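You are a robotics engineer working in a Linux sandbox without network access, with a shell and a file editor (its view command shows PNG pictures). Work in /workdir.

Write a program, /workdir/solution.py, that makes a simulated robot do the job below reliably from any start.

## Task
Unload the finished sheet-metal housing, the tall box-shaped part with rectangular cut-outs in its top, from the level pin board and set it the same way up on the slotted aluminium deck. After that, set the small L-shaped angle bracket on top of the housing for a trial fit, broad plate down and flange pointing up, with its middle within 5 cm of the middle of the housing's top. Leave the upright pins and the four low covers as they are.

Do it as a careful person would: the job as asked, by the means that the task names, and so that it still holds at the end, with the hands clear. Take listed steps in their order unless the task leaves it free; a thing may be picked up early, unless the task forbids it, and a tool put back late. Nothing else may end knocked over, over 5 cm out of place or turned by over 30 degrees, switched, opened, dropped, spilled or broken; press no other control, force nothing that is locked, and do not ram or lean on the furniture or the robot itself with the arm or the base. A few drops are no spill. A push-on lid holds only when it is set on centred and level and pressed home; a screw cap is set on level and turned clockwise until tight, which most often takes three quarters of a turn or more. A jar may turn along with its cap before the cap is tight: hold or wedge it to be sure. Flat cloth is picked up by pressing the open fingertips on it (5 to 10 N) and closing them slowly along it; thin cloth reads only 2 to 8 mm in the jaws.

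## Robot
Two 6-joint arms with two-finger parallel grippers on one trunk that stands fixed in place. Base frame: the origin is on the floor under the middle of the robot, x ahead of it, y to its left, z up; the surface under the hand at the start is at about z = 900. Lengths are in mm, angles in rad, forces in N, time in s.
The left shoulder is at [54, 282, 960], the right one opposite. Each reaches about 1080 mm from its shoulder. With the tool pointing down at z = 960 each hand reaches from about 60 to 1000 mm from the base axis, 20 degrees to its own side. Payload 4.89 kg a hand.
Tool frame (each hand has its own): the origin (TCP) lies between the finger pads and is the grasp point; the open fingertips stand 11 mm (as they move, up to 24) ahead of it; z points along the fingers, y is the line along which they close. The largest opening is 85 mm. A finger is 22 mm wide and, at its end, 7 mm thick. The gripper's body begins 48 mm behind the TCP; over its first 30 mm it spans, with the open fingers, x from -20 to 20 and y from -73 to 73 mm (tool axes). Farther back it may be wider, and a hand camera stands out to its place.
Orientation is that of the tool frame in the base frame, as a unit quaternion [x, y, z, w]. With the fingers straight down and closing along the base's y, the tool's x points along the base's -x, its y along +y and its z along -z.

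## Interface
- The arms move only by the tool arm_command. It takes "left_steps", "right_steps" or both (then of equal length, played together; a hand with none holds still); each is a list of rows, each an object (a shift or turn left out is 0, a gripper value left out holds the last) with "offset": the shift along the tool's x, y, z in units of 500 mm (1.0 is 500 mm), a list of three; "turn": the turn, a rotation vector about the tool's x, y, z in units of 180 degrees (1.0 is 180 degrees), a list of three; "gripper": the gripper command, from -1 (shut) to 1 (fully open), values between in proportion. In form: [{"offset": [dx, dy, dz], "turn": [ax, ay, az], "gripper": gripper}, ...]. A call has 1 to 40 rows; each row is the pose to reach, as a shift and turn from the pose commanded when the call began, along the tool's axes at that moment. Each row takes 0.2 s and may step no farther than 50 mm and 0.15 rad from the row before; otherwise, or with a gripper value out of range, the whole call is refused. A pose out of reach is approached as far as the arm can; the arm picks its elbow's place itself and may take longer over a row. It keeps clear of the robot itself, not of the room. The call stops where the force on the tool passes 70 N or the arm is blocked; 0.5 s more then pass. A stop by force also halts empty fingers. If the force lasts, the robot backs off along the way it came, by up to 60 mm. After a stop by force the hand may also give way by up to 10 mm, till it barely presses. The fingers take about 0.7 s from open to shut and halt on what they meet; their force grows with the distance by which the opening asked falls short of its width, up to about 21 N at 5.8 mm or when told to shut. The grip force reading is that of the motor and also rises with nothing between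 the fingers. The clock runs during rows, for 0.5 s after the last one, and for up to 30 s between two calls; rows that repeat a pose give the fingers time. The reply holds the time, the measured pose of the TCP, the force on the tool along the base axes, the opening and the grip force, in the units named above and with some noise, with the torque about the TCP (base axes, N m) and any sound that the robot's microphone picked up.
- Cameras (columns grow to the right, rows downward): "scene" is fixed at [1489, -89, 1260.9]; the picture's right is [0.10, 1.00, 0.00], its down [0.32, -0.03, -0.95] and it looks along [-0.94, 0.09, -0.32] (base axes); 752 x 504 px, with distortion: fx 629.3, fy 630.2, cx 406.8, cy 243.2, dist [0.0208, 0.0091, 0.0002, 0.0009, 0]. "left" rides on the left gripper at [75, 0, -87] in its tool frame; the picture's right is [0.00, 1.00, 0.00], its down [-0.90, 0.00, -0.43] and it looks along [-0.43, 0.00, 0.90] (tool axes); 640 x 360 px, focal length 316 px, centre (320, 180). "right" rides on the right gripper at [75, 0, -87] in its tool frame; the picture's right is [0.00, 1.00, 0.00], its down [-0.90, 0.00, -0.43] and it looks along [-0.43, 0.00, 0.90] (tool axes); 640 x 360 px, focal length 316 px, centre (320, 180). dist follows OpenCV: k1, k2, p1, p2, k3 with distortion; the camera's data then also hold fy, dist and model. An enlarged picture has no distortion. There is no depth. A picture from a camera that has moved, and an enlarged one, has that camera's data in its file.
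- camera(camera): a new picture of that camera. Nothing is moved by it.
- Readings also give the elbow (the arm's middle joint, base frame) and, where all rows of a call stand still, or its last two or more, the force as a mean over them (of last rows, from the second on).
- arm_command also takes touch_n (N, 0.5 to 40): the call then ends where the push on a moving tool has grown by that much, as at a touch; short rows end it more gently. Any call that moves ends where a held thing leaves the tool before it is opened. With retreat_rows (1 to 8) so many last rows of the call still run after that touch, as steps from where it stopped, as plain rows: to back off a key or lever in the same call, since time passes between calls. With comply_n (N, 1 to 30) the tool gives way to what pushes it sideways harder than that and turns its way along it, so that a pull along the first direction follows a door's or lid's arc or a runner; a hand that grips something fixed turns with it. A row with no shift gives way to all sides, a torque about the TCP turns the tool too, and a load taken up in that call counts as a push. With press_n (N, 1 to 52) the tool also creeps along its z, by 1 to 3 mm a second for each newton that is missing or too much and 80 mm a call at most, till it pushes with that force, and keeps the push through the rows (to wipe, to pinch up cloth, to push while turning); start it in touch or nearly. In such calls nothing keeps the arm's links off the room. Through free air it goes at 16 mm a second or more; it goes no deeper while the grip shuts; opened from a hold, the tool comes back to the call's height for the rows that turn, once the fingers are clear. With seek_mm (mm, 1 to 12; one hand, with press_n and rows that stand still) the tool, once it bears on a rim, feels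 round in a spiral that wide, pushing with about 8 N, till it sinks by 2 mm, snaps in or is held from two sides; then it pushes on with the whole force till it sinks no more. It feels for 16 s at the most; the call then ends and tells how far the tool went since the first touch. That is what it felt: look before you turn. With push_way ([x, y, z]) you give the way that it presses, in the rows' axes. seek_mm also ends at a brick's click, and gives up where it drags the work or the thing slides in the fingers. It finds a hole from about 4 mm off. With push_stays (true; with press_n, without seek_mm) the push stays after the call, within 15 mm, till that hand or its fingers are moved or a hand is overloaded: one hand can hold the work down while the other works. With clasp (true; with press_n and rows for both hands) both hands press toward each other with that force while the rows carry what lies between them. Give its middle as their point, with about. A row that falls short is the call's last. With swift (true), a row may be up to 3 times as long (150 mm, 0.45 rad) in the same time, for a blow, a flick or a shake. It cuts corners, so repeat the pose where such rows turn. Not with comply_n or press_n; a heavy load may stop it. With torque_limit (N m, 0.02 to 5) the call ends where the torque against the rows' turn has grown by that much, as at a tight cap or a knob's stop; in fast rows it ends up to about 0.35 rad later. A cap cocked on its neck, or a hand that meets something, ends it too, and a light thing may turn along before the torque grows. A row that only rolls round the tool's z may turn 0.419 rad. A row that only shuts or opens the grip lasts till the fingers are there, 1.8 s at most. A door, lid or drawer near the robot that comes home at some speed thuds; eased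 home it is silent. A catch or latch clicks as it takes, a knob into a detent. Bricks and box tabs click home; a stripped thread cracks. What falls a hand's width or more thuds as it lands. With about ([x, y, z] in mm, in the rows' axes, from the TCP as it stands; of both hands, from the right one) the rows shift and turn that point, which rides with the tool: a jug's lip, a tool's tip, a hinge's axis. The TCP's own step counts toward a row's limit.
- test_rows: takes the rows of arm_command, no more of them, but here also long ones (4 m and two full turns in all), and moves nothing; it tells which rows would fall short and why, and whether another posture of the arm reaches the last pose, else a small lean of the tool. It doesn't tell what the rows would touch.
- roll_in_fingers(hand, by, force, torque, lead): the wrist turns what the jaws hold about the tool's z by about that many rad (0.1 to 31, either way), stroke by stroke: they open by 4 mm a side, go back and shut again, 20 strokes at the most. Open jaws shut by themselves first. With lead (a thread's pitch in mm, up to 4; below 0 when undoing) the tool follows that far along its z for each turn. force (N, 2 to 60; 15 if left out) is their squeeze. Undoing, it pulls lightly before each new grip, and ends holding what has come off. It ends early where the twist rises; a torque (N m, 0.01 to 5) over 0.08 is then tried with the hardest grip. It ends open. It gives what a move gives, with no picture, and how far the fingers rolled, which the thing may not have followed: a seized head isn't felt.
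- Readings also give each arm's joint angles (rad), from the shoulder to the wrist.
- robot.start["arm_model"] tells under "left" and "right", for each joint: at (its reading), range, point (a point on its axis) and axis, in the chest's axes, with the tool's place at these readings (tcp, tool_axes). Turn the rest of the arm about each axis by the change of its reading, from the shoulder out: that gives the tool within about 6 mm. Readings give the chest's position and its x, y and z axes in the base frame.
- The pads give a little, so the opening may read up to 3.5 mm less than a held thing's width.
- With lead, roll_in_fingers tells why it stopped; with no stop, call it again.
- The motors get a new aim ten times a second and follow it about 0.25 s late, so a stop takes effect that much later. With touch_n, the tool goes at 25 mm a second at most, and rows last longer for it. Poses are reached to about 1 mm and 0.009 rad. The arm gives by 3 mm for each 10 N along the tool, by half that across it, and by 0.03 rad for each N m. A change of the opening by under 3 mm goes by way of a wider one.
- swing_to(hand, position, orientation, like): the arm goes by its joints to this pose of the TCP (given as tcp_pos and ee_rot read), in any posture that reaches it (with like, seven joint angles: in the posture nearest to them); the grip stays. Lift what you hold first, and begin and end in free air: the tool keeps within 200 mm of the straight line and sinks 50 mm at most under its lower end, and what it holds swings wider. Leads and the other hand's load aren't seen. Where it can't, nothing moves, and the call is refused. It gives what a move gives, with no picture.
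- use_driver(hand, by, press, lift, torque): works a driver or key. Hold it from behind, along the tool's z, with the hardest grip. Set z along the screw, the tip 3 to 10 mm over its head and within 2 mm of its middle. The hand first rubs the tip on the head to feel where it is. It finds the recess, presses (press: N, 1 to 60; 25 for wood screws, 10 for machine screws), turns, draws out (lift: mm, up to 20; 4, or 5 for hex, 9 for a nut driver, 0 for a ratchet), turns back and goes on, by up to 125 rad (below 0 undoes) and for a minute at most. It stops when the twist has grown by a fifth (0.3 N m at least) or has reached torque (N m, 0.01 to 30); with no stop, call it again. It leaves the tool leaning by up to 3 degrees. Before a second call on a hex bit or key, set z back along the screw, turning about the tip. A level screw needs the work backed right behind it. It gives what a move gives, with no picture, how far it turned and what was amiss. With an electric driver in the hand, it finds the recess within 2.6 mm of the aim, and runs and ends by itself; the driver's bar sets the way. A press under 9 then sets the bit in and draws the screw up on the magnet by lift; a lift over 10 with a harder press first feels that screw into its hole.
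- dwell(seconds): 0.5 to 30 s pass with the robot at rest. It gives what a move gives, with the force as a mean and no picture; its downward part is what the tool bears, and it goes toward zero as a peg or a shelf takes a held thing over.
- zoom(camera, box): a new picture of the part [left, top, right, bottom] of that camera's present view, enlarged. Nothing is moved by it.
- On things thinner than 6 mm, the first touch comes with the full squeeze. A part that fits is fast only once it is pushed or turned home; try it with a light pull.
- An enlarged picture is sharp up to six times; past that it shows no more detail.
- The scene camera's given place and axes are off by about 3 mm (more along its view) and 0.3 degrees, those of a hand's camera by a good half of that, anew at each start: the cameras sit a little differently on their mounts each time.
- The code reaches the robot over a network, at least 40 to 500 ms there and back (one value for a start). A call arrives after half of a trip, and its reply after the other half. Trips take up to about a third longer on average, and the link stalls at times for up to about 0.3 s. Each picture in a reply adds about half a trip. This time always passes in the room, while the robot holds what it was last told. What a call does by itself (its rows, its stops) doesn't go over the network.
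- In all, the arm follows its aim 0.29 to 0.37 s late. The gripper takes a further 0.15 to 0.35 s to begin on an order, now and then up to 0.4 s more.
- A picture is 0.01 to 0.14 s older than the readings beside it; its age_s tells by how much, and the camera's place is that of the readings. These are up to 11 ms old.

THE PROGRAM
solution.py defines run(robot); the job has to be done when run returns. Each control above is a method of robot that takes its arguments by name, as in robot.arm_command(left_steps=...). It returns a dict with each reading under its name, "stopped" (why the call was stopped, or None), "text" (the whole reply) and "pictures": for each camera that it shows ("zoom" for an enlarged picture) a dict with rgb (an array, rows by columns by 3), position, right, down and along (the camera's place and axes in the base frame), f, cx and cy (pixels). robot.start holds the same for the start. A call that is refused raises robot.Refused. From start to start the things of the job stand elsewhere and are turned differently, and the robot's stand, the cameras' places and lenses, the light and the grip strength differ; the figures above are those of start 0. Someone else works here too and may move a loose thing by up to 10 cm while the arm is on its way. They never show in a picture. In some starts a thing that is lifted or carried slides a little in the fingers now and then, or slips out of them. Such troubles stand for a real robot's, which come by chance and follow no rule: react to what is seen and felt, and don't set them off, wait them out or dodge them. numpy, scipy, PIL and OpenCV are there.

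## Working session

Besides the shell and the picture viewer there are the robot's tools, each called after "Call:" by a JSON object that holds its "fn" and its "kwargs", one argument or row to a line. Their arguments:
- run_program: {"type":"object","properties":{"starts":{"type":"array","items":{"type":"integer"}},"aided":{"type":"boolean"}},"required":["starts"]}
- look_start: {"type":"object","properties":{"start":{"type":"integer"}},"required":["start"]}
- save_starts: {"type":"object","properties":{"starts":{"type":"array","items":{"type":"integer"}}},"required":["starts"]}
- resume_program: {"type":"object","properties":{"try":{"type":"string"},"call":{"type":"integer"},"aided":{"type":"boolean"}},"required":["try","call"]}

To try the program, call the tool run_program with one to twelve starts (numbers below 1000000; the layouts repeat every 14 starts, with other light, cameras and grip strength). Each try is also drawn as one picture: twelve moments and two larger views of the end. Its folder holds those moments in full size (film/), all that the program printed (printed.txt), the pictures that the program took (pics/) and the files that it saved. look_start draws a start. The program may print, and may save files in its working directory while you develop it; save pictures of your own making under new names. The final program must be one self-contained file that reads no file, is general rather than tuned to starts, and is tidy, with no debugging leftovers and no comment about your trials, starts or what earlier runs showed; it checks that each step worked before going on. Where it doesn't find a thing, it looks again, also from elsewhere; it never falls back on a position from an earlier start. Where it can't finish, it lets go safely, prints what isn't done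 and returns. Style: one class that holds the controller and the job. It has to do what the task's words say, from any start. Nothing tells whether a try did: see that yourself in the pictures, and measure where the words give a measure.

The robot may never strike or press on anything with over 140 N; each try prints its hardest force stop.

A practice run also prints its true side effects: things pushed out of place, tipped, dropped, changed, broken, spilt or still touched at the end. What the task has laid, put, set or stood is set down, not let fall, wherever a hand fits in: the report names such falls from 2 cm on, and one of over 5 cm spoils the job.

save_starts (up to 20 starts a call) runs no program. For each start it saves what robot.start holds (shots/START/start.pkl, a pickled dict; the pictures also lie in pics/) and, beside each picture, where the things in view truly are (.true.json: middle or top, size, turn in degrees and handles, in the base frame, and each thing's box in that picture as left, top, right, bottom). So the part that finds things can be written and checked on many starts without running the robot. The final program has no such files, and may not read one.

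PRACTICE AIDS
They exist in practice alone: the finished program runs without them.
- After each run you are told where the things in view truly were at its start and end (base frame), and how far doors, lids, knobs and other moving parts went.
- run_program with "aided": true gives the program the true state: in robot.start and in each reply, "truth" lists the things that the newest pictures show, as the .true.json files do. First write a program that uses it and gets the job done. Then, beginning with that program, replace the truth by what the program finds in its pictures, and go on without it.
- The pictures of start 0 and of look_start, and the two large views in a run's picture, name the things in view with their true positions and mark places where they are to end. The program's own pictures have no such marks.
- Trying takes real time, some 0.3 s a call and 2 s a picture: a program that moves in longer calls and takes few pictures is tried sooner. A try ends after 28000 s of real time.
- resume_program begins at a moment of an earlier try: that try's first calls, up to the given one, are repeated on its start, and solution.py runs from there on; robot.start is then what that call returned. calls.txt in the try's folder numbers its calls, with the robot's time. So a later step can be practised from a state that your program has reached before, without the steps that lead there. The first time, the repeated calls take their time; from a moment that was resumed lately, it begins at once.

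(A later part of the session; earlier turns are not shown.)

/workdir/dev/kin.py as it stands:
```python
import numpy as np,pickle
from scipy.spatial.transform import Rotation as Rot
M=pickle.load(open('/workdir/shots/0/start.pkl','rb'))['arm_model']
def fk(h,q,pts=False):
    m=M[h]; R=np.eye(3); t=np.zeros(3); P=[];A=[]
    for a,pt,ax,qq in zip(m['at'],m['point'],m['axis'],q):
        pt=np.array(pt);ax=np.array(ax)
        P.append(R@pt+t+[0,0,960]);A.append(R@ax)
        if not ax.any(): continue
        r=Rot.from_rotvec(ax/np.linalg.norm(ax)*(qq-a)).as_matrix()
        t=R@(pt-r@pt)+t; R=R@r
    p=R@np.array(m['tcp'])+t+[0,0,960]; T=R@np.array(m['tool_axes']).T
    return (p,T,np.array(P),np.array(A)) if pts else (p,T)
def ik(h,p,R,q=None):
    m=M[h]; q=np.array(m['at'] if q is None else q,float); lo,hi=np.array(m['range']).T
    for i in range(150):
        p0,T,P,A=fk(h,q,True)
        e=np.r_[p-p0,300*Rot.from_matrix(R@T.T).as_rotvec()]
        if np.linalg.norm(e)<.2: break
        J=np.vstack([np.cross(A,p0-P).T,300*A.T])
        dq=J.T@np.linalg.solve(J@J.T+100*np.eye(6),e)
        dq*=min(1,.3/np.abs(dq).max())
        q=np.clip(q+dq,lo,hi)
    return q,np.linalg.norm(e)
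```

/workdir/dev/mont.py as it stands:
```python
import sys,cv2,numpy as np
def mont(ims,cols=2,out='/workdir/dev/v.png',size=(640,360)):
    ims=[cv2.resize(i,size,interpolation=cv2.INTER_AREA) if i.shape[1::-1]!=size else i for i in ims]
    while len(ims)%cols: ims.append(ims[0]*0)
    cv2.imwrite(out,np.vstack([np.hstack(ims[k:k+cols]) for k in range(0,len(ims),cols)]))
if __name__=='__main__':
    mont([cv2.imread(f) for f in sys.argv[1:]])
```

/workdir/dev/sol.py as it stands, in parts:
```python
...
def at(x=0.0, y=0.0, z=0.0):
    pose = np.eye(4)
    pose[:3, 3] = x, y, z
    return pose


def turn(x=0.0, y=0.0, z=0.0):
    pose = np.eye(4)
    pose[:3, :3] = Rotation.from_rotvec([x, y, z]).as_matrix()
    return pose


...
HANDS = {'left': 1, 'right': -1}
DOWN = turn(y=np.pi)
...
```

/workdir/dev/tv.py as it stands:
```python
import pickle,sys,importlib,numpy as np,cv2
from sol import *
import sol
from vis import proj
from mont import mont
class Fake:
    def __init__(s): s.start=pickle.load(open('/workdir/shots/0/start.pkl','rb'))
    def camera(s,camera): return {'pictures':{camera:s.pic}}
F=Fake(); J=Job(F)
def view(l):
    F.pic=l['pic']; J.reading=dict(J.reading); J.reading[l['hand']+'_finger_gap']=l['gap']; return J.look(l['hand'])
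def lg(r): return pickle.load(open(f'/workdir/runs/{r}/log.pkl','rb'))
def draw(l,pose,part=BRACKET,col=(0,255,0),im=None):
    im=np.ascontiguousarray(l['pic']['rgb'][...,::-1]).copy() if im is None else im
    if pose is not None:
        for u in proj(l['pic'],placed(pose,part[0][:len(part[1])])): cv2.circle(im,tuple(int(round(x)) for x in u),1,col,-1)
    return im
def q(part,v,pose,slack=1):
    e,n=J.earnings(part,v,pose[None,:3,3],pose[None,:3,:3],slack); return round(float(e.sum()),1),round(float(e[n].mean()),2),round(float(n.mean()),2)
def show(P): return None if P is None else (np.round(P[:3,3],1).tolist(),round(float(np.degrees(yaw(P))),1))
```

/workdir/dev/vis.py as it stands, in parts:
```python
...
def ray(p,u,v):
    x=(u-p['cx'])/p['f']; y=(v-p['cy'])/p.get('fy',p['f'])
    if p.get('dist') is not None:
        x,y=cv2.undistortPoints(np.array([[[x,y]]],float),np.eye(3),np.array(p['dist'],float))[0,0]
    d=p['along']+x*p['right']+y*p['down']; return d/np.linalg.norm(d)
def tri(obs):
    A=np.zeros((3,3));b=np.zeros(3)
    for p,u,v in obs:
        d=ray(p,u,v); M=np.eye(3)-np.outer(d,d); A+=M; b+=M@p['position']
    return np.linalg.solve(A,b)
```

View /workdir/dev/v.png

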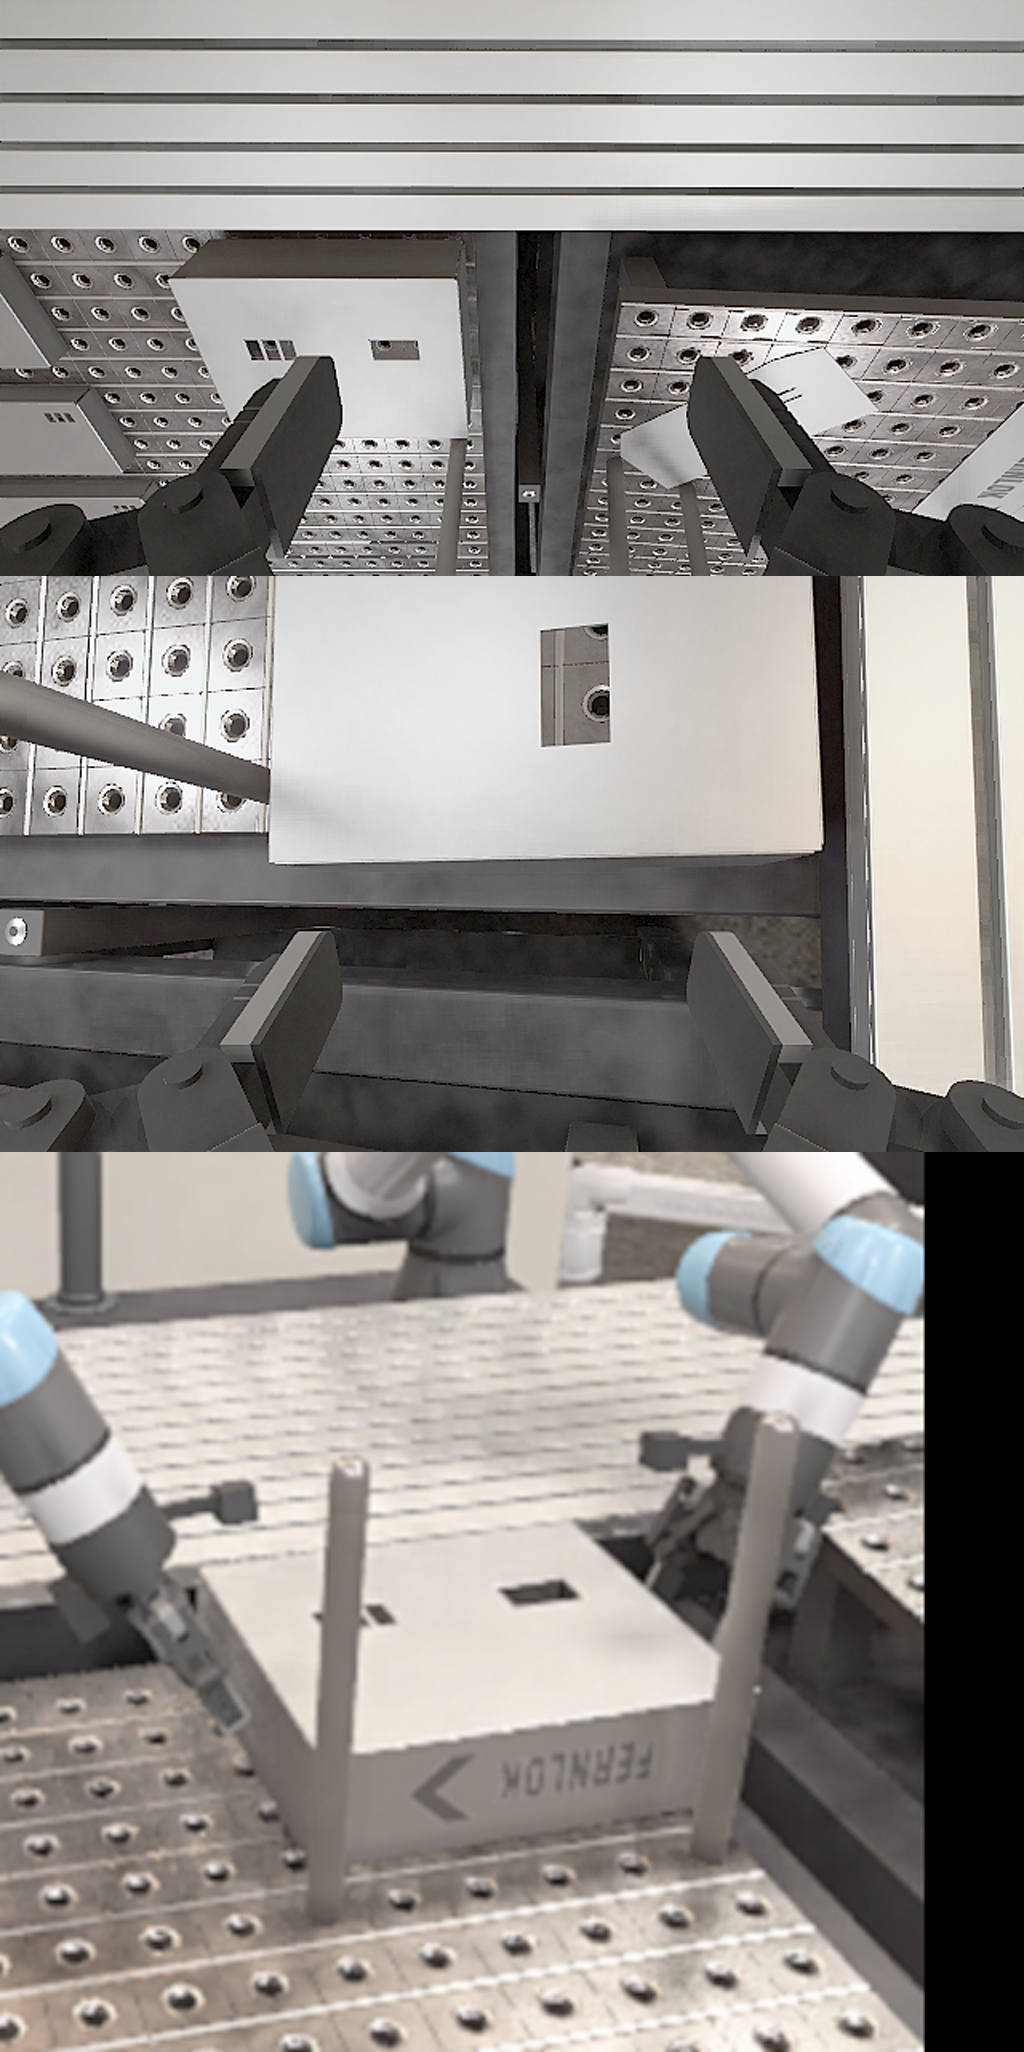

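```bash
cd /workdir/dev; python3 - <<'E'
from tv import *
import kin
from vis import tri
def cl(c,side,lean,z,pitch=.2,so=0): return at(c[0],c[1]+side*(164+so),z)@turn(y=-pitch)@turn(x=-side*lean)@turn(z=side*np.pi/2)@DOWN
def margin(h,P):
    q,e=kin.ik(h,P[:3,3],P[:3,:3]); _,_,pts,_=kin.fk(h,q,True)
    ax=np.array(kin.fk(h,q,True)[3][1]); d=pts[4]-pts[1]; d-=ax*(d@ax)
    return round(817-np.linalg.norm(d)) if e<1 else -round(e)
for lean in (.5,.35,.25,.12):
  for pitch in (.2,.3):
    out=[]
    for c,z in (((939,113),953),((933,113),975),((903,193),975),((939,150),975),((939,13),953),((933,-87),975),((919,113),1020)):
        out.append(tuple(margin(h,cl(c,s,lean,z,pitch)) for h,s in HANDS.items()))
    print(lean,pitch,out)
L=lg('010_start101')
print('board corner',tri([(L[0]['pic'],621/1.6,302/1.6),(L[0]['pic'],621/1.6,302/1.6+1e-3)]) if 0 else '')
from vis import ray
def hit(p,u,v,z): d=ray(p,u,v); return np.round(p['position']+d*(z-p['position'][2])/d[2])
p=L[0]['pic']
for z in (957,): print(hit(p,621/1.6,302/1.6,z))
# beam's right top edge: seen from two places
for i,u,v in ((0,560/1.6,300/1.6),(0,607/1.6,300/1.6)): print([hit(L[i]['pic'],u,v,z).tolist() for z in (800,830,860,890)])
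for i,u,v in ((10,512/1.6,(995-576)/1.6),(10,512/1.6,(1090-576)/1.6)): print([hit(L[i]['pic'],u,v,z).tolist() for z in (800,830,860,890)])
E
```

```text
0.5 0.2 [(66, 30), (66, 31), (92, 31), (60, 14), (58, 53), (38, 65), (65, 31)]
0.5 0.3 [(88, 50), (88, 50), (116, 50), (83, 33), (79, 74), (58, 87), (88, 51)]
0.35 0.2 [(64, 19), (63, 19), (94, 18), (59, 2), (51, 46), (27, 61), (62, 19)]
0.35 0.3 [(87, 41), (87, 41), (118, 38), (83, 22), (74, 68), (49, 85), (86, 41)]
0.25 0.2 [(62, 12), (61, 11), (93, 7), (58, -92), (46, 40), (20, 58), (60, 10)]
0.25 0.3 [(85, 33), (85, 33), (118, 28), (82, 14), (69, 63), (42, 82), (84, 33)]
0.12 0.2 [(58, 0), (57, -10), (93, -88), (55, -216), (39, 32), (9, 53), (55, -30)]
0.12 0.3 [(82, 22), (82, 22), (118, 15), (80, 2), (62, 56), (32, 78), (81, 21)]
board corner 
[808. 321. 957.]
[[917.0, 282.0, 800.0], [896.0, 279.0, 830.0], [875.0, 275.0, 860.0], [854.0, 272.0, 890.0]]
[[917.0, 344.0, 800.0], [896.0, 337.0, 830.0], [875.0, 330.0, 860.0], [854.0, 323.0, 890.0]]
[[931.0, 278.0, 800.0], [925.0, 272.0, 830.0], [919.0, 266.0, 860.0], [913.0, 260.0, 890.0]]
[[930.0, 338.0, 800.0], [924.0, 327.0, 830.0], [918.0, 315.0, 860.0], [912.0, 303.0, 890.0]]
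```

```bash
cd /workdir; cat dev/sol.py
```

```text
"""Unload the sheet-metal housing onto the slotted deck and stand the angle bracket on it.

The housing is wider than a gripper opens, so both hands clasp it by its side walls. The bracket is
pinched by its flange. Both are found by matching their edges in the pictures of the hand cameras.
Lengths are in mm and angles in rad; a pose is a 4 x 4 matrix in the base frame.
"""
import itertools

import cv2
import numpy as np
from scipy.ndimage import grey_closing
from scipy.spatial.transform import Rotation


def at(x=0.0, y=0.0, z=0.0):
    pose = np.eye(4)
    pose[:3, 3] = x, y, z
    return pose


def turn(x=0.0, y=0.0, z=0.0):
    pose = np.eye(4)
    pose[:3, :3] = Rotation.from_rotvec([x, y, z]).as_matrix()
    return pose


def motion(start, goal):
    """The shift and the rotation vector that lead from one pose to another, in the first one's axes."""
    step = np.linalg.inv(start) @ goal
    return step[:3, 3], Rotation.from_matrix(step[:3, :3]).as_rotvec()


def between(start, goal, share):
    shift, spin = motion(start, goal)
    return start @ at(*shift * share) @ turn(*spin * share)


def alike(one, other, distance, angle):
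    shift, spin = motion(one, other)
    return np.linalg.norm(shift) < distance and np.linalg.norm(spin) < angle


def yaw(pose):
    return np.arctan2(pose[1, 0], pose[0, 0])


def placed(pose, points):
    return points @ pose[:3, :3].T + pose[:3, 3]


def clearance(pose, half, points):
    """The least level distance of the points from a rectangle with these half sides."""
    beyond = np.abs(placed(np.linalg.inv(pose), points)[..., :2]) - half
    return np.linalg.norm(np.maximum(beyond, 0), axis=-1).min(initial=np.inf)


def lattice(*axes):
    return np.stack(np.meshgrid(*axes, indexing='ij'), -1).reshape(-1, len(axes)).astype(float)


def rectangle(x0, x1, y0, y1, z):
    return [(x0, y0, z), (x1, y0, z), (x1, y1, z), (x0, y1, z), (x0, y0, z)]


def shape(lines, plain, pitch):
    """A part as a camera sees it: points along its edges with their directions, then points on bare faces."""
    points, ways = [], []
    for line in map(np.array, lines):
        for a, b in zip(line, line[1:]):
            count = int(np.ceil(np.linalg.norm(b - a) / pitch))
            points += [a + (b - a) * (i + 0.5) / count for i in range(count)]
            ways += [b - a] * count
    return np.float32(np.vstack([points, plain])), np.float32(ways)


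# The parts. Each has its origin under its middle, on the surface that it stands on.
HOUSING_HALF = np.array([124.0, 150.0])
HOUSING_HEIGHT = 85.0
HOUSING_WEIGHT = 8.7
HOUSING_FEET = lattice([-124, 124], [-150, 150], [0])
HOUSING = shape(
    [rectangle(-124, 124, -150, 150, HOUSING_HEIGHT)]
    + [rectangle(-42, -12, *ends, HOUSING_HEIGHT) for ends in ((48, 101), (-55, -40), (-74, -59), (-93, -78))],
    lattice([-108, -83, -58, 4, 30, 56, 82, 108], np.linspace(-134, 134, 9), [HOUSING_HEIGHT]), 12)
FLANGE_X = -49.0
FLANGE = lattice([FLANGE_X], np.linspace(-60, 60, 13), [60])
BRACKET = shape(
    [rectangle(FLANGE_X, 50, -60, 60, 1.5), [(FLANGE_X, y, z) for y, z in ((-60, 1), (-60, 60), (60, 60), (60, 1))]]
    + [[(31 + 4.2 * np.cos(a), y + 4.2 * np.sin(a), 2) for a in np.linspace(0, 2 * np.pi, 11)] for y in (-40, 40)],
    lattice(np.linspace(-34, 40, 7), [-51, -29, -15, 0, 15, 29, 51], [2]), 10)

# The furniture. The heights are where the search begins.
DECK_DEPTH = 505.0
DECK_ABOUT = 900.0
BOARD_ABOUT = 825.0

# The robot. GRIPPER holds corners of the half-open fingers, the body and the camera, in the tool frame.
HANDS = {'left': 1, 'right': -1}
DOWN = turn(y=np.pi)
GRIPPER = np.vstack([lattice([-11, 11], [-33, 33], [20]), lattice([-20, 20], [-60, 60], [-35]),
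                     lattice([-57, 100], [-30, 30], [-75])])
PINCH_GAP = 48.0
SQUEEZE = 40.0

EDGE_BINS = 12
CARRY_HEIGHT = 18.0


class Job:
    """The controller and the job."""

    def __init__(self, robot):
        self.robot = robot
        self.reading = robot.start
        self.aim = {hand: self.tool(hand) for hand in HANDS}
        self.deck_edge = None
        self.deck_top = DECK_ABOUT
        self.lane = None
        self.housing = None
        self.bracket = None
        self.pinching = None

    # ---- Moving ----

    def tool(self, hand):
        return at(*self.reading[hand + '_tcp_pos']) @ turn(*Rotation.from_quat(self.reading[hand + '_ee_rot']).as_rotvec())

    def shoulder_free(self, hand, pose):
        """Whether the upper arm, which swings forward as the hand goes outward, stays off the deck's near edge."""
        wrist = placed(pose, np.array([0, 0, -242.0]))
        ahead, inward = wrist[0] - 60, 420 - HANDS[hand] * wrist[1]
        swing = np.arcsin(min(134 / np.hypot(ahead, inward), 1)) - np.arctan2(inward, ahead)
        if self.deck_edge is None:
            return swing < 0.2
        return swing < 1 and 60 + 163 * np.sin(swing) + 52 * np.cos(swing) < self.deck_edge - DECK_DEPTH - 8

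    def row(self, hand, pose):
        shift, spin = motion(self.aim[hand], pose)
        return {'offset': (shift / 500).tolist(), 'turn': (spin / np.pi).tolist()}

    def in_reach(self, hand, poses):
        reply = self.robot.test_rows(**{hand + '_steps': [self.row(hand, pose) for pose in poses]})
        return 'fall short' not in reply['text']

    def move(self, goals, step=40.0, gap=None, hold=0, **options):
        """Move hands in a straight line, by `step` a row, and rest for `hold` rows. Tells if they got there."""
        legs = [motion(self.aim[hand], goal) for hand, goal in goals.items()]
        count = 1 + int(max(max(np.linalg.norm(shift) / step, np.linalg.norm(spin) / 0.12) for shift, spin in legs))
        if count + hold > 40:
            halfway = {hand: between(self.aim[hand], goal, 0.5) for hand, goal in goals.items()}
            return self.move(halfway, step, gap, **options) and self.move(goals, step, gap, hold, **options)
        grip = {} if gap is None else {'gripper': gap / 42.5 - 1}
        rows = {}
        for hand, goal in goals.items():
            path = [between(self.aim[hand], goal, (i + 1) / count) for i in range(count)] + [goal] * hold
            if self.shoulder_free(hand, self.aim[hand]) and not all(self.shoulder_free(hand, pose) for pose in path):
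                return False
            rows[hand + '_steps'] = [dict(self.row(hand, pose), **grip) for pose in path]
        self.reading = self.robot.arm_command(**rows, **options)
        for hand, goal in goals.items():
            # Rows count along the commanded axes, from which the measured ones differ a little.
            self.aim[hand] = self.tool(hand)
            if alike(self.aim[hand], goal, np.inf, 0.06 if options.get('clasp') else 0.03):
                self.aim[hand][:3, :3] = goal[:3, :3]
        return not self.reading['stopped'] and all(alike(self.aim[hand], goal, 15, 0.1) for hand, goal in goals.items())

    def travel(self, goals, **options):
        if not self.move(goals, **options):
            raise RuntimeError('a move through free air fell short')

    def rise(self, above_deck):
        """Take the hands that are lower than this straight up."""
        lacking = {hand: self.deck_top + above_deck - pose[2, 3] for hand, pose in self.aim.items()}
        goals = {hand: at(z=way) @ self.aim[hand] for hand, way in lacking.items() if way > 10}
        if goals:
            self.move(goals, step=25)

    def stand_by(self, working=None):
        """Point the open hands down from well above the deck; all but the working one go out to their sides."""
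        self.rise(170)
        goals = {}
        for hand, side in HANDS.items():
            places = [at(self.deck_edge - 170, side * y, self.deck_top + 330) @ DOWN
                      for y in ([200] if hand == working else [470, 420, 370, 280])]
            goals[hand] = next((pose for pose in places if self.shoulder_free(hand, at(y=side * 10) @ pose)), places[-1])
        self.travel(goals, gap=85)

    # ---- Seeing ----

    def look(self, hand):
        """A picture, with how much each pixel looks like an edge of each direction and where the fingers hide it."""
        view = dict(self.robot.camera(camera=hand)['pictures'][hand])
        view['axes'] = np.array([view['right'], view['down'], view['along']])
        view['grey'] = np.float32(view['rgb']).mean(2)
        shade = cv2.GaussianBlur(np.log(view['grey'] + 25), (0, 0), 0.9)
        slope, angle = cv2.cartToPolar(cv2.Sobel(shade, -1, 1, 0) / 8, cv2.Sobel(shade, -1, 0, 1) / 8)
        around = np.ones((3, 3))
        ridge = slope ** 2 / (slope ** 2 + 0.012 ** 2) * (slope / (cv2.dilate(slope, around) + 1e-6)) ** 2
        view['edges'] = [ridge * np.clip(-3 * np.cos(2 * (angle - k * np.pi / EDGE_BINS)) - 1.8, 0, 1)
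                         for k in range(EDGE_BINS)]
        view['bare'] = 0.15 - cv2.dilate(slope ** 2 / (slope ** 2 + 0.03 ** 2), around)
        view['open'] = np.pad(np.ones(np.subtract(shade.shape, 4), np.uint8), 2)
        gap = self.reading[hand + '_finger_gap']
        tip = 15 + 30 * (gap / 85) ** 3
        finger = np.array([(-10, tip), (40, tip), (72, 92), (145, 102), (260, 195), (-25, 195)]) + [1.35 * gap, 0]
        for side in (-1, 1):
            cv2.fillPoly(view['open'], [np.int32(finger * [side, 1] + [view['cx'], view['cy']])], 0)
        view['maps'] = {}
        return view

    @staticmethod
    def evidence(view, slack):
        """What a model point earns at each pixel, if it may be `slack` pixels off. Edges count less in clutter."""
        if slack not in view['maps']:
            disc = cv2.getStructuringElement(cv2.MORPH_ELLIPSE, (2 * slack + 1, 2 * slack + 1))
            edges = [cv2.GaussianBlur(cv2.dilate(edge, disc), (0, 0), 0.5 + slack / 3) for edge in view['edges']]
            layers = [edge - 0.2 - 0.7 * cv2.blur(edge, (81, 81)) for edge in edges] + [view['bare']]
            view['maps'][slack] = np.float32(np.where(view['open'], layers, -0.05))
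        return view['maps'][slack]

    def earnings(self, part, view, places, axes, slack):
        """For many poses of a part: what each of its points earns, and whether it is in sight."""
        points, ways = part
        axes = np.float32(view['axes'] @ axes)
        spots = axes @ points.T + np.float32((places - view['position']) @ view['axes'].T)[..., None]
        ways = axes @ ways.T
        x, y = (spots[:, k] / np.maximum(spots[:, 2], 1) for k in (0, 1))
        height, width = view['open'].shape
        pixel = (np.int32(np.clip(y * view['f'] + view['cy'] + 0.5, 0, height - 1)) * width
                 + np.int32(np.clip(x * view['f'] + view['cx'] + 0.5, 0, width - 1)))
        count = ways.shape[2]
        angle = cv2.phase(ways[:, 0] - x[:, :count] * ways[:, 2], ways[:, 1] - y[:, :count] * ways[:, 2])
        layer = np.full(pixel.shape, EDGE_BINS, np.int32)
        layer[:, :count] = np.int32(angle * EDGE_BINS / np.pi + 0.5) % EDGE_BINS
        return self.evidence(view, slack).ravel()[layer * height * width + pixel], view['open'].ravel()[pixel] > 0

    def match(self, part, views, guess, spans, in_sight=0.6):
        """The part's pose within `spans` (three shifts, three turns) of the guess, or None if it isn't there.

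        The best poses of a coarse lattice are refined on ever finer ones.
        """
        unit = np.array([1, 1, 1] + [1 / np.hypot(*part[0][:, :2].T).mean()] * 3)
        cell, keep = 8.0, 240
        trials = lattice(*[np.arange(-(span // cell), span // cell + 1) * cell for span in spans / unit])
        neighbours = lattice(*[(-1, 0, 1) if span else (0,) for span in spans])

        def poses(rows):
            rows = rows * unit
            return placed(guess, rows[:, :3]), guess[:3, :3] @ Rotation.from_rotvec(rows[:, 3:]).as_matrix()

        def score(rows):
            places, axes = poses(rows)
            ranges = [max(view['position'][2] - guess[2, 3] - part[0][:, 2].mean(), 80) for view in views]
            return sum(self.earnings(part, view, places, axes, int(0.6 * cell * view['f'] / far))[0].sum(1)
                       for view, far in zip(views, ranges))

        while True:
            scores = np.concatenate([score(rows) for rows in np.array_split(trials, len(trials) // 2000 + 1)])
            trials = trials[np.argsort(-scores)[:keep]]
            if cell < 1:
                break
            cell, keep = cell / 2, keep // 2
            trials = np.unique((trials[:, None] + neighbours * cell).reshape(-1, 6), axis=0)
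        earned, seen = map(np.vstack, zip(*[self.earnings(part, view, *poses(trials[:1]), 1) for view in views]))
        if seen.any(0).mean() < in_sight or earned[seen].mean() < 0.14:
            return None
        best = trials[0] * unit
        return guess @ at(*best[:3]) @ turn(*best[3:])

    def search(self, part, views, middle, half_x, half_y):
        """Find a part that stands level anywhere in an area, at about the height of the area's middle."""
        pose = self.match(part, views, middle, [half_x, half_y, 0, 0, 0, np.pi])
        return None if pose is None else self.match(part, views, pose, [17, 17, 25, 0, 0, 0.1])

    def follow(self, part, views, last):
        """Find a part again near where it last stood. The bracket's plate looks much the same either way round."""
        return self.match(part, views, last, [125, 125, 7, 0, 0, np.pi if part is BRACKET else 0.5])

    def far_edge(self, views):
        """The x at which the deck's bright bars end."""
        x = max(view['position'][0] for view in views) + np.arange(20.0, 380.0)
        strips = []
        for view in views:
            spots = lattice(x, view['position'][1] + np.arange(-150, 150, 3), [self.deck_top]) - view['position']
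            spots = spots @ view['axes'].T
            pixels = np.float32(spots[:, :2] / spots[:, 2:] * view['f'] + [view['cx'], view['cy']])
            strips.append(cv2.remap(view['grey'], pixels.reshape(len(x), -1, 2), None, cv2.INTER_LINEAR))
        profile = grey_closing(np.percentile(np.hstack(strips), 30, axis=1), 17)
        brightest = np.maximum.accumulate(profile)
        dark = (profile < 0.55 * brightest) & (brightest > 50)
        return x[dark.argmax()] if dark.any() else None

    def find_housing(self):
        """Look over the pin board and the deck's far edge; if need be, from other places."""
        self.rise(200)
        for x, y, tilt in ((620, 30, -0.15), (680, -70, -0.2), (560, 100, -0.1), (480, 0, 0.1)):
            self.move({hand: at(x, y + side * 190, self.deck_top + 370) @ turn(y=tilt) @ DOWN
                       for hand, side in HANDS.items()}, gap=85)
            views = [self.look(hand) for hand in HANDS]
            self.deck_edge = self.deck_edge or self.far_edge(views)
            if self.deck_edge is None:
                continue
            for middle in (at(self.deck_edge + 220, y, BOARD_ABOUT), at(self.deck_edge - 220, y, self.deck_top)):
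                self.housing = self.search(HOUSING, views, middle, 130, 250)
< truncated lines 306-329 >
...""A second view from close by, which also tells the height of what the bracket stands on."""
        x, y, z = self.bracket[:3, 3]
        hand = 'left' if y > 0 else 'right'
        y = HANDS[hand] * np.clip(abs(y), 100, 330)
        self.move({hand: at(x + 20, y, max(z + 200, self.deck_top + 250)) @ turn(y=0.15) @ DOWN})
        self.bracket = self.match(BRACKET, [first_view, self.look(hand)], self.bracket, [25, 25, 25, 0, 0, np.pi])
        return self.bracket is not None

    # ---- The housing ----

    def unloaded(self):
        feet = placed(self.housing, HOUSING_FEET)
        inside = np.abs(feet[:, 0] - self.deck_edge + DECK_DEPTH / 2).max() < DECK_DEPTH / 2
        return inside and abs(feet[0, 2] - self.deck_top) < 15

    def squared(self):
        """The housing's pose with its y across the robot, and its half sides along these axes."""
        quarters = round(yaw(self.housing) / (np.pi / 2))
        return self.housing @ turn(z=-quarters * np.pi / 2), HOUSING_HALF[::-1 if quarters % 2 else 1]

    def clasp_poses(self, height, standoff, back=0.0):
        """Both open hands lean toward the side walls, with the fingertips `standoff` from them."""
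        body, half = self.squared()
        return {hand: body @ at(-back, side * (half[1] + 15 + standoff), height)
                @ turn(y=-0.2) @ turn(x=-side * 0.5) @ turn(z=side * np.pi / 2) @ DOWN for hand, side in HANDS.items()}

    def plan_route(self):
        """The shifts that take the housing onto the deck, past the bracket; None if there is no room.

        It goes nearly straight up between the pins and the deck's edge, and keeps near the lane that it stood in.
        """
        body, half = self.squared()
        feet = placed(self.housing, HOUSING_FEET)[:, 0]
        back = np.clip((feet.min() - self.deck_edge - 20) / 5, -3, 6)
        up = self.deck_top + CARRY_HEIGHT - body[2, 3]
        outline, flange = placed(self.bracket, BRACKET[0]), placed(self.bracket, FLANGE)
        hands = self.clasp_poses(0, 15)
        routes = []
        for inset, y in lattice([50, 65, 80, 110], self.lane + np.arange(-80, 81, 10)):
            landing = np.array([self.deck_edge - inset - feet.max(), y - body[1, 3], up])
            route = [np.array(shift) for shift in ((-back / 2, 0, 12), (-back, 0, up), (-back - 30, landing[1], up), landing)]
            sweep = np.vstack([np.linspace(a, b, 30) for a, b in zip(route[1:], route[2:])])[:, None]
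            room = min(clearance(body, half, outline - sweep), clearance(body, [55, half[1] + 50], flange - sweep))
            if room > 20 and all(self.shoulder_free(hand, at(*landing) @ pose) for hand, pose in hands.items()):
                routes.append((min(room, 90) - 0.3 * abs(landing[1]) - 0.2 * abs(inset - 80), route))
        return max(routes, key=lambda entry: entry[0])[1] if routes else None

    def straddle_housing(self):
        """Bring the hands down beside the housing, looking on the way. False if it wasn't where it had been."""
        if not alike(self.aim['left'], self.clasp_poses(195, 20)['left'], 200, 0.6):
            self.travel(self.clasp_poses(275, 20, back=200), gap=85)
        for height, standoff, back in ((195, 20, 20), (128, 14, 0)):
            self.travel(self.clasp_poses(height, standoff, back), step=25)
            last, seen = self.housing, self.follow(HOUSING, [self.look(hand) for hand in HANDS], self.housing)
            if seen is not None:
                self.housing = seen
            elif back:
                self.find_housing()
            if seen is None or not alike(last, seen, 10, 0.03):
                self.rise(last[2, 3] + 195 - self.deck_top)
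                return False
        if self.move(self.clasp_poses(48, 14), step=10, touch_n=8):
            return True
        self.rise(115)
        return False

    def middle(self):
        return (self.aim['left'] + self.aim['right'])[:3, 3] / 2

    def load(self):
        return -sum(self.reading[hand + '_force'][2] for hand in HANDS)

    def carry(self, shift, step=6.0, hold=3):
        """Shift what lies between the hands while they press toward each other."""
        about = placed(np.linalg.inv(self.aim['right']), self.middle())
        return self.move({hand: at(*shift) @ pose for hand, pose in self.aim.items()}, step, hold=hold,
                         clasp=True, press_n=SQUEEZE, about=about.tolist())

    def shift_housing(self, route):
        """Clasp the housing and carry it along the route. Where that fails, it goes back to the board."""
        self.move(self.clasp_poses(48, 2), step=4)
        self.carry(np.zeros(3), hold=7)
        start = self.middle()
        span = np.linalg.norm(self.aim['left'][:3, 3] - start)
        try:
            if abs(span - self.squared()[1][1] - 14) > 7:
                return
            for done, shift in enumerate(route):
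                if not self.carry(start + shift - self.middle()) or abs(self.load() / HOUSING_WEIGHT - 1) > 0.5:
                    for shift in reversed(route[:done]):
                        if self.load() > HOUSING_WEIGHT / 2:
                            self.carry(start + shift - self.middle())
                    break
        finally:
            self.put_housing_down()
            self.housing = at(*self.middle() - start) @ self.housing

    def put_housing_down(self):
        """Lower until the hands bear no weight, then part them."""
        for _ in range(45):
            if self.load() < HOUSING_WEIGHT / 4:
                break
            self.carry([0, 0, -2.5], step=1.5)
        body, half = self.squared()
        reach = half[1] + 27 - np.linalg.norm(self.aim['left'][:3, 3] - self.middle())
        apart = {hand: at(*body[:3, 1] * side * reach) @ self.aim[hand] for hand, side in HANDS.items()}
        for _ in range(4):
            if self.move(apart, step=3) and all(alike(self.aim[hand], apart[hand], 3, 0.1) for hand in HANDS):
                break

    def unload_housing(self):
        for _ in range(8):
            if self.plan_route() is None:
                self.make_room()
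                continue
            if not self.straddle_housing():
                continue
            route = self.plan_route()
            if route is not None:
                self.shift_housing(route)
            self.rise(self.housing[2, 3] + 205 - self.deck_top)
            self.housing = self.follow(HOUSING, [self.look(hand) for hand in HANDS], self.housing)
            if self.housing is None:
                self.find_housing()
            if self.unloaded():
                return
        raise RuntimeError('the housing could not be carried over')

    def make_room(self):
        """Move the bracket along the deck, out of the housing's way."""
        side = np.sign(self.bracket[1, 3] - self.lane)
        self.move_bracket([self.deck_edge - 140, side * 320, self.deck_top])

    # ---- The bracket ----

    def room_by_housing(self, points):
        """How far the points that are not above the housing keep from its walls."""
        return clearance(self.housing, HOUSING_HALF, points[points[:, 2] < self.housing[2, 3] + HOUSING_HEIGHT + 8])

    def bracket_stops(self, goal, grip):
        """The bracket's poses on its way to the goal: it keeps low, and climbs only beside the housing."""
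        way = np.subtract(goal, self.bracket[:3, 3])
        low = at(z=CARRY_HEIGHT) @ self.bracket
        if way[2] < HOUSING_HEIGHT / 2:
            return [at(*way) @ low]
        carried = np.vstack([BRACKET[0], placed(grip, GRIPPER)])
        foot = low
        for share in np.linspace(0, 1, 80):
            pose = at(*way[:2] * share) @ low
            if self.room_by_housing(placed(pose, carried)) < 25:
                break
            foot = pose
        return [foot, at(z=way[2] + 7) @ foot, at(*way) @ at(z=7) @ low]

    def plan_pinch(self, hand, goal):
        """The tool's pose for pinching the flange, and its pose on the bracket once that hangs in the fingers.

        The hand leans only where it has to. A lean across the flange tips the bracket as the fingers close.
        """
        leans = lattice([0, 0.15, -0.15, 0.3, -0.3, 0.45, -0.45, 0.6, -0.6], [0, 0.1, -0.1, 0.2, -0.2, 0.3, -0.3])
        facings = [turn(z=angle) for angle in (np.pi / 2, -np.pi / 2)]
        facings.sort(key=lambda facing: abs(yaw(self.bracket @ facing)))
        leans = sorted(leans, key=lambda lean: abs(lean[0]) + 2.2 * abs(lean[1]))
        for facing, (along, across) in itertools.product(facings, leans):
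            root = at(FLANGE_X, 0, 38 + 30 * abs(across))
            grip = root @ turn(x=along) @ facing @ DOWN
            pinch = self.bracket @ root @ turn(y=across) @ turn(x=along) @ facing @ DOWN
            poses = [pinch @ at(z=-125), pinch] + [stop @ grip for stop in self.bracket_stops(goal, grip)]
            approach = np.vstack([placed(pinch @ at(z=-back), GRIPPER) for back in range(0, 120, 15)])
            if (all(self.shoulder_free(hand, at(y=HANDS[hand] * 8) @ pose) for pose in poses)
                    and self.room_by_housing(approach) > 6 and self.in_reach(hand, poses)):
                return pinch, grip, abs(across)
        raise RuntimeError('the bracket cannot be reached')

    def pinch_bracket(self, hand, goal):
        """Come down on the flange, looking on the way, and lift it. Gives the grip, or None if that failed."""
        pinch, grip, tipped = self.plan_pinch(hand, goal)
        for back in (125, 56):
            self.travel({hand: pinch @ at(z=-back)}, step=30, gap=PINCH_GAP)
            last, self.bracket = self.bracket, self.follow(BRACKET, [self.look(hand)], self.bracket)
            if self.bracket is None or not alike(last, self.bracket, 11, 0.06):
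                return None
            pinch = self.bracket @ np.linalg.inv(last) @ pinch
        if not self.move({hand: pinch}, step=10, touch_n=6):
            return None
        self.pinching = hand
        self.move({hand: pinch}, gap=0, hold=2)
        if self.holds(hand) and self.move({hand: at(z=CARRY_HEIGHT + 100 * tipped) @ pinch}, step=6):
            return grip
        self.bracket = None
        return None

    def holds(self, hand):
        return 0.9 < self.reading[hand + '_finger_gap'] < 4

    def grip_seen(self, hand, grip):
        """The grip as the hand's camera shows it; the flange can slide and swivel between the pads."""
        if not self.holds(hand):
            return None
        tool = self.tool(hand)
        pose = self.match(BRACKET, [self.look(hand)], tool @ np.linalg.inv(grip), [0, 40, 30, 0.6, 0, 0], in_sight=0.4)
        return None if pose is None else np.linalg.inv(pose) @ tool

    def carry_bracket(self, hand, grip, goal):
        """Take the bracket over the goal. It climbs only if it still sits well in the fingers."""
        stops = self.bracket_stops(goal, grip)
        for stop in stops:
            if not self.move({hand: stop @ grip}, step=22) or not self.holds(hand):
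                break
            if stop is stops[0]:
                seen = self.grip_seen(hand, grip)
                if seen is None or not alike(seen, grip, 11, 0.1):
                    break
        else:
            seen = self.grip_seen(hand, grip)
            if seen is not None and not alike(seen, grip, 8, 0.05):
                self.move({hand: stops[-1] @ seen}, step=10)
                grip = seen
        x, y, z = (self.aim[hand] @ np.linalg.inv(grip))[:3, 3]
        on_top = clearance(self.housing, HOUSING_HALF, np.array([x, y, z])) == 0
        self.bracket[:3, 3] = x, y, self.housing[2, 3] + HOUSING_HEIGHT if on_top else self.deck_top

    def let_go(self):
        """Set a pinched bracket down by touch, and open the fingers."""
        hand, self.pinching = self.pinching, None
        if hand is None:
            return
        if self.holds(hand):
            drop = self.aim[hand][2, 3] - self.deck_top - 22
            self.move({hand: at(z=-drop) @ self.aim[hand]}, step=3, touch_n=6)
        self.move({hand: self.aim[hand]}, gap=PINCH_GAP, hold=2)

    def move_bracket(self, goal):
        """Stand the bracket with its middle at the goal; pick it up anew where it has moved or slipped."""
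        hand = None
        for _ in range(10):
            if np.linalg.norm(self.bracket[:3, 3] - goal) < 22:
                return
            if hand is None:
                hand = 'left' if self.bracket[1, 3] + goal[1] > 250 else 'right'
                self.stand_by(hand)
            grip = self.pinch_bracket(hand, goal)
            if grip is not None:
                self.carry_bracket(hand, grip, goal)
            self.let_go()
            self.move({hand: self.aim[hand] @ at(z=-40)}, step=15)
            self.rise(170 if self.bracket is None else self.bracket[2, 3] + 170 - self.deck_top)
            if self.bracket is not None:
                self.bracket = self.follow(BRACKET, [self.look(hand)], self.bracket)
            if self.bracket is None:
                hand = None
                self.find_bracket()
        raise RuntimeError('the bracket could not be moved')

    def fit_bracket(self):
        """Stand the bracket on the middle of the housing, and measure the two in the same pictures."""
        for _ in range(3):
            top = self.housing @ at(z=HOUSING_HEIGHT)
            self.move_bracket(top[:3, 3])
            self.rise(250)
            self.travel({hand: at(*top[:3, 3] + [10, side * 190, 240]) @ turn(x=-side * 0.25) @ turn(y=0.1) @ DOWN
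                         for hand, side in HANDS.items()}, gap=85)
            views = [self.look(hand) for hand in HANDS]
            self.housing = self.follow(HOUSING, views, self.housing)
            self.bracket = self.follow(BRACKET, views, self.bracket)
            if self.housing is None:
                self.find_housing()
            if self.bracket is None:
                self.find_bracket()
            if not self.unloaded():
                raise RuntimeError('the housing no longer stands on the deck')
            offset = np.linalg.norm(motion(self.housing, self.bracket)[0] - [0, 0, HOUSING_HEIGHT])
            if offset < 35:
                return offset
        raise RuntimeError('the bracket does not stay on the middle of the housing')

    # ---- The job ----

    def run(self):
        undone = ['the housing is not on the deck', 'the bracket is not on the housing']
        try:
            self.find_housing()
            self.lane = self.housing[1, 3]
            self.find_bracket()
            self.deck_top = self.bracket[2, 3]
            self.unload_housing()
            undone.pop(0)
            offset = self.fit_bracket()
            print(f'Done: the housing stands on the deck, with the bracket {offset:.0f} mm from the middle of its top.')
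        except (RuntimeError, self.robot.Refused) as trouble:
            self.let_go()
            self.rise(200)
            print(f'Not done: {" and ".join(undone)} ({trouble}).')


def run(robot):
    Job(robot).run()
```

```bash
cd /workdir; cat dev/trace.py; cat dev/sm.py; cat dev/tv.py; ls; ls dev; ls tries 2>/dev/null | tail -30
```

```text
# ==== development trace ====
import pickle, time
_out = open('trace.txt', 'w')
def _p(*a): print(*a, file=_out, flush=True)
def _f(P): return None if P is None else (np.round(P[:3, 3], 1).tolist(), np.round(np.degrees(Rotation.from_matrix(P[:3, :3]).as_rotvec()), 1).tolist())
_log = []
def _wrap(name, show):
    f = getattr(Job, name)
    def g(self, *a, **k):
        t0 = time.process_time(); r = f(self, *a, **k); show(self, r, time.process_time() - t0, *a, **k); return r
    setattr(Job, name, g)
def _mv(s, r, dt, goals, *a, **k):
    import sys
    l = s.reading
    _p('move', sys._getframe(2).f_code.co_name if sys._getframe(2).f_code.co_name != 'travel' else sys._getframe(3).f_code.co_name, 't', l['time_s'], 'ok' if r else 'FAIL', (l['stopped'] or '')[:90],
       [(k, v) for k, v in l.items() if not k.startswith(('left_', 'right_', 'chest', 'left joints', 'right joints')) and k not in ('stopped', 'text', 'time_s', 'truth', 'pictures', 'arm_model')] or '',
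       *[f"| {h[0]} {l[h + '_tcp_pos']} F{l[h + '_force']} g{l[h + '_finger_gap']} q{l[h + '_joint angles'][0]}" + ('' if r else f' goal {_f(goals[h])[0]}') for h in goals])
_wrap('move', _mv)
_e = Job.earnings; _last = []
def _ee(self, part, view, places, axes, slack):
    r = _e(self, part, view, places, axes, slack)
    if len(places) == 1: _last.append((r, places[0]))
    return r
Job.earnings = _ee
def _mt(s, r, dt, part, views, *a, **k):
    e, n = map(np.vstack, zip(*[x[0] for x in _last[-len(views):]]))
    _p('   match', 'H' if part is HOUSING else 'B', len(views), _f(r) or ('NONE', np.round(_last[-1][1]).tolist()), 'q %.2f vis %.2f' % (e[n].mean() if n.any() else 0, n.any(0).mean()), '%.1fs' % dt, 'pic', len(_log) - 1)
_wrap('match', _mt)
_wrap('look', lambda s, r, dt, hand: _log.append(dict(hand=hand, gap=s.reading[hand + '_finger_gap'], pic={k: r[k] for k in ('rgb', 'position', 'right', 'down', 'along', 'f', 'cx', 'cy')})))
_wrap('far_edge', lambda s, r, dt, v: _p('   far_edge', r))
_wrap('plan_route', lambda s, r, dt: _p('   route', None if r is None else np.round(r).tolist(), '%.1fs' % dt))
_wrap('plan_pinch', lambda s, r, dt, *a: _p('   pinch', _f(r[0]), 'lean', np.round(r[0][:3, 2], 2).tolist(), r[2]))
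_wrap('in_reach', lambda s, r, dt, *a: r or _p('   not in reach'))
def run(robot):
    try: Job(robot).run()
    finally: pickle.dump(_log, open('log.pkl', 'wb'))
import sys,glob,re,os
for d in sorted(glob.glob(f'/workdir/runs/{sys.argv[1]}_start*'),key=lambda d:int(d.split('start')[-1])):
    L=open(d+'/trace.txt').read().split('\n'); ev=[]
    for i,l in enumerate(L):
        if 'FAIL' in l and not ('as much as was asked' in l and ('let_go' in l or 'let_go' in L[i+1])): ev.append(l[5:110])
        if 'NONE' in l and 'find_bracket' not in ''.join(L[max(0,i-4):i]): ev.append(l.strip()[:70])
        if 'not in reach' in l or 'leant' in l or 'route None' in l: ev.append(l.strip()[:60])
    n=lambda k:sum(k in l for l in L)
    closes=len([l for l in L if l.startswith('move let_go') and ' ok ' in l])
    qs=[float(re.search(r' q ([-\d.]+) vis',l).group(1)) for l in L if '   match' in l and 'NONE' not in l]
    s=int(d.split('start')[-1])
    print(s,'L',s%14,'hovers',n('move straddle'),'pinchplans',n('   pinch ('),'closes',closes,'minq',min(qs),ev or '')
import pickle,sys,importlib,numpy as np,cv2
from sol import *
import sol
from vis import proj
from mont import mont
class Fake:
    def __init__(s): s.start=pickle.load(open('/workdir/shots/0/start.pkl','rb'))
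    def camera(s,camera): return {'pictures':{camera:s.pic}}
F=Fake(); J=Job(F)
def view(l):
    F.pic=l['pic']; J.reading=dict(J.reading); J.reading[l['hand']+'_finger_gap']=l['gap']; return J.look(l['hand'])
def lg(r): return pickle.load(open(f'/workdir/runs/{r}/log.pkl','rb'))
def draw(l,pose,part=BRACKET,col=(0,255,0),im=None):
    im=np.ascontiguousarray(l['pic']['rgb'][...,::-1]).copy() if im is None else im
    if pose is not None:
        for u in proj(l['pic'],placed(pose,part[0][:len(part[1])])): cv2.circle(im,tuple(int(round(x)) for x in u),1,col,-1)
    return im
def q(part,v,pose,slack=1):
    e,n=J.earnings(part,v,pose[None,:3,3],pose[None,:3,:3],slack); return round(float(e.sum()),1),round(float(e[n].mean()),2),round(float(n.mean()),2)
def show(P): return None if P is None else (np.round(P[:3,3],1).tolist(),round(float(np.degrees(yaw(P))),1))
__pycache__
dev
pics
runs
shots
solution.py
start0
a1.py
a2.py
base.py
ds.py
e1.py
e2.py
h0.png
kin.py
m0.png
m1.png
m2.png
mont.py
o.txt
pl.py
sm.py
sol.py
t1.py
t2.py
t3.py
t4.py
trace.py
tv.py
v.png
v1.py
vis.py
```

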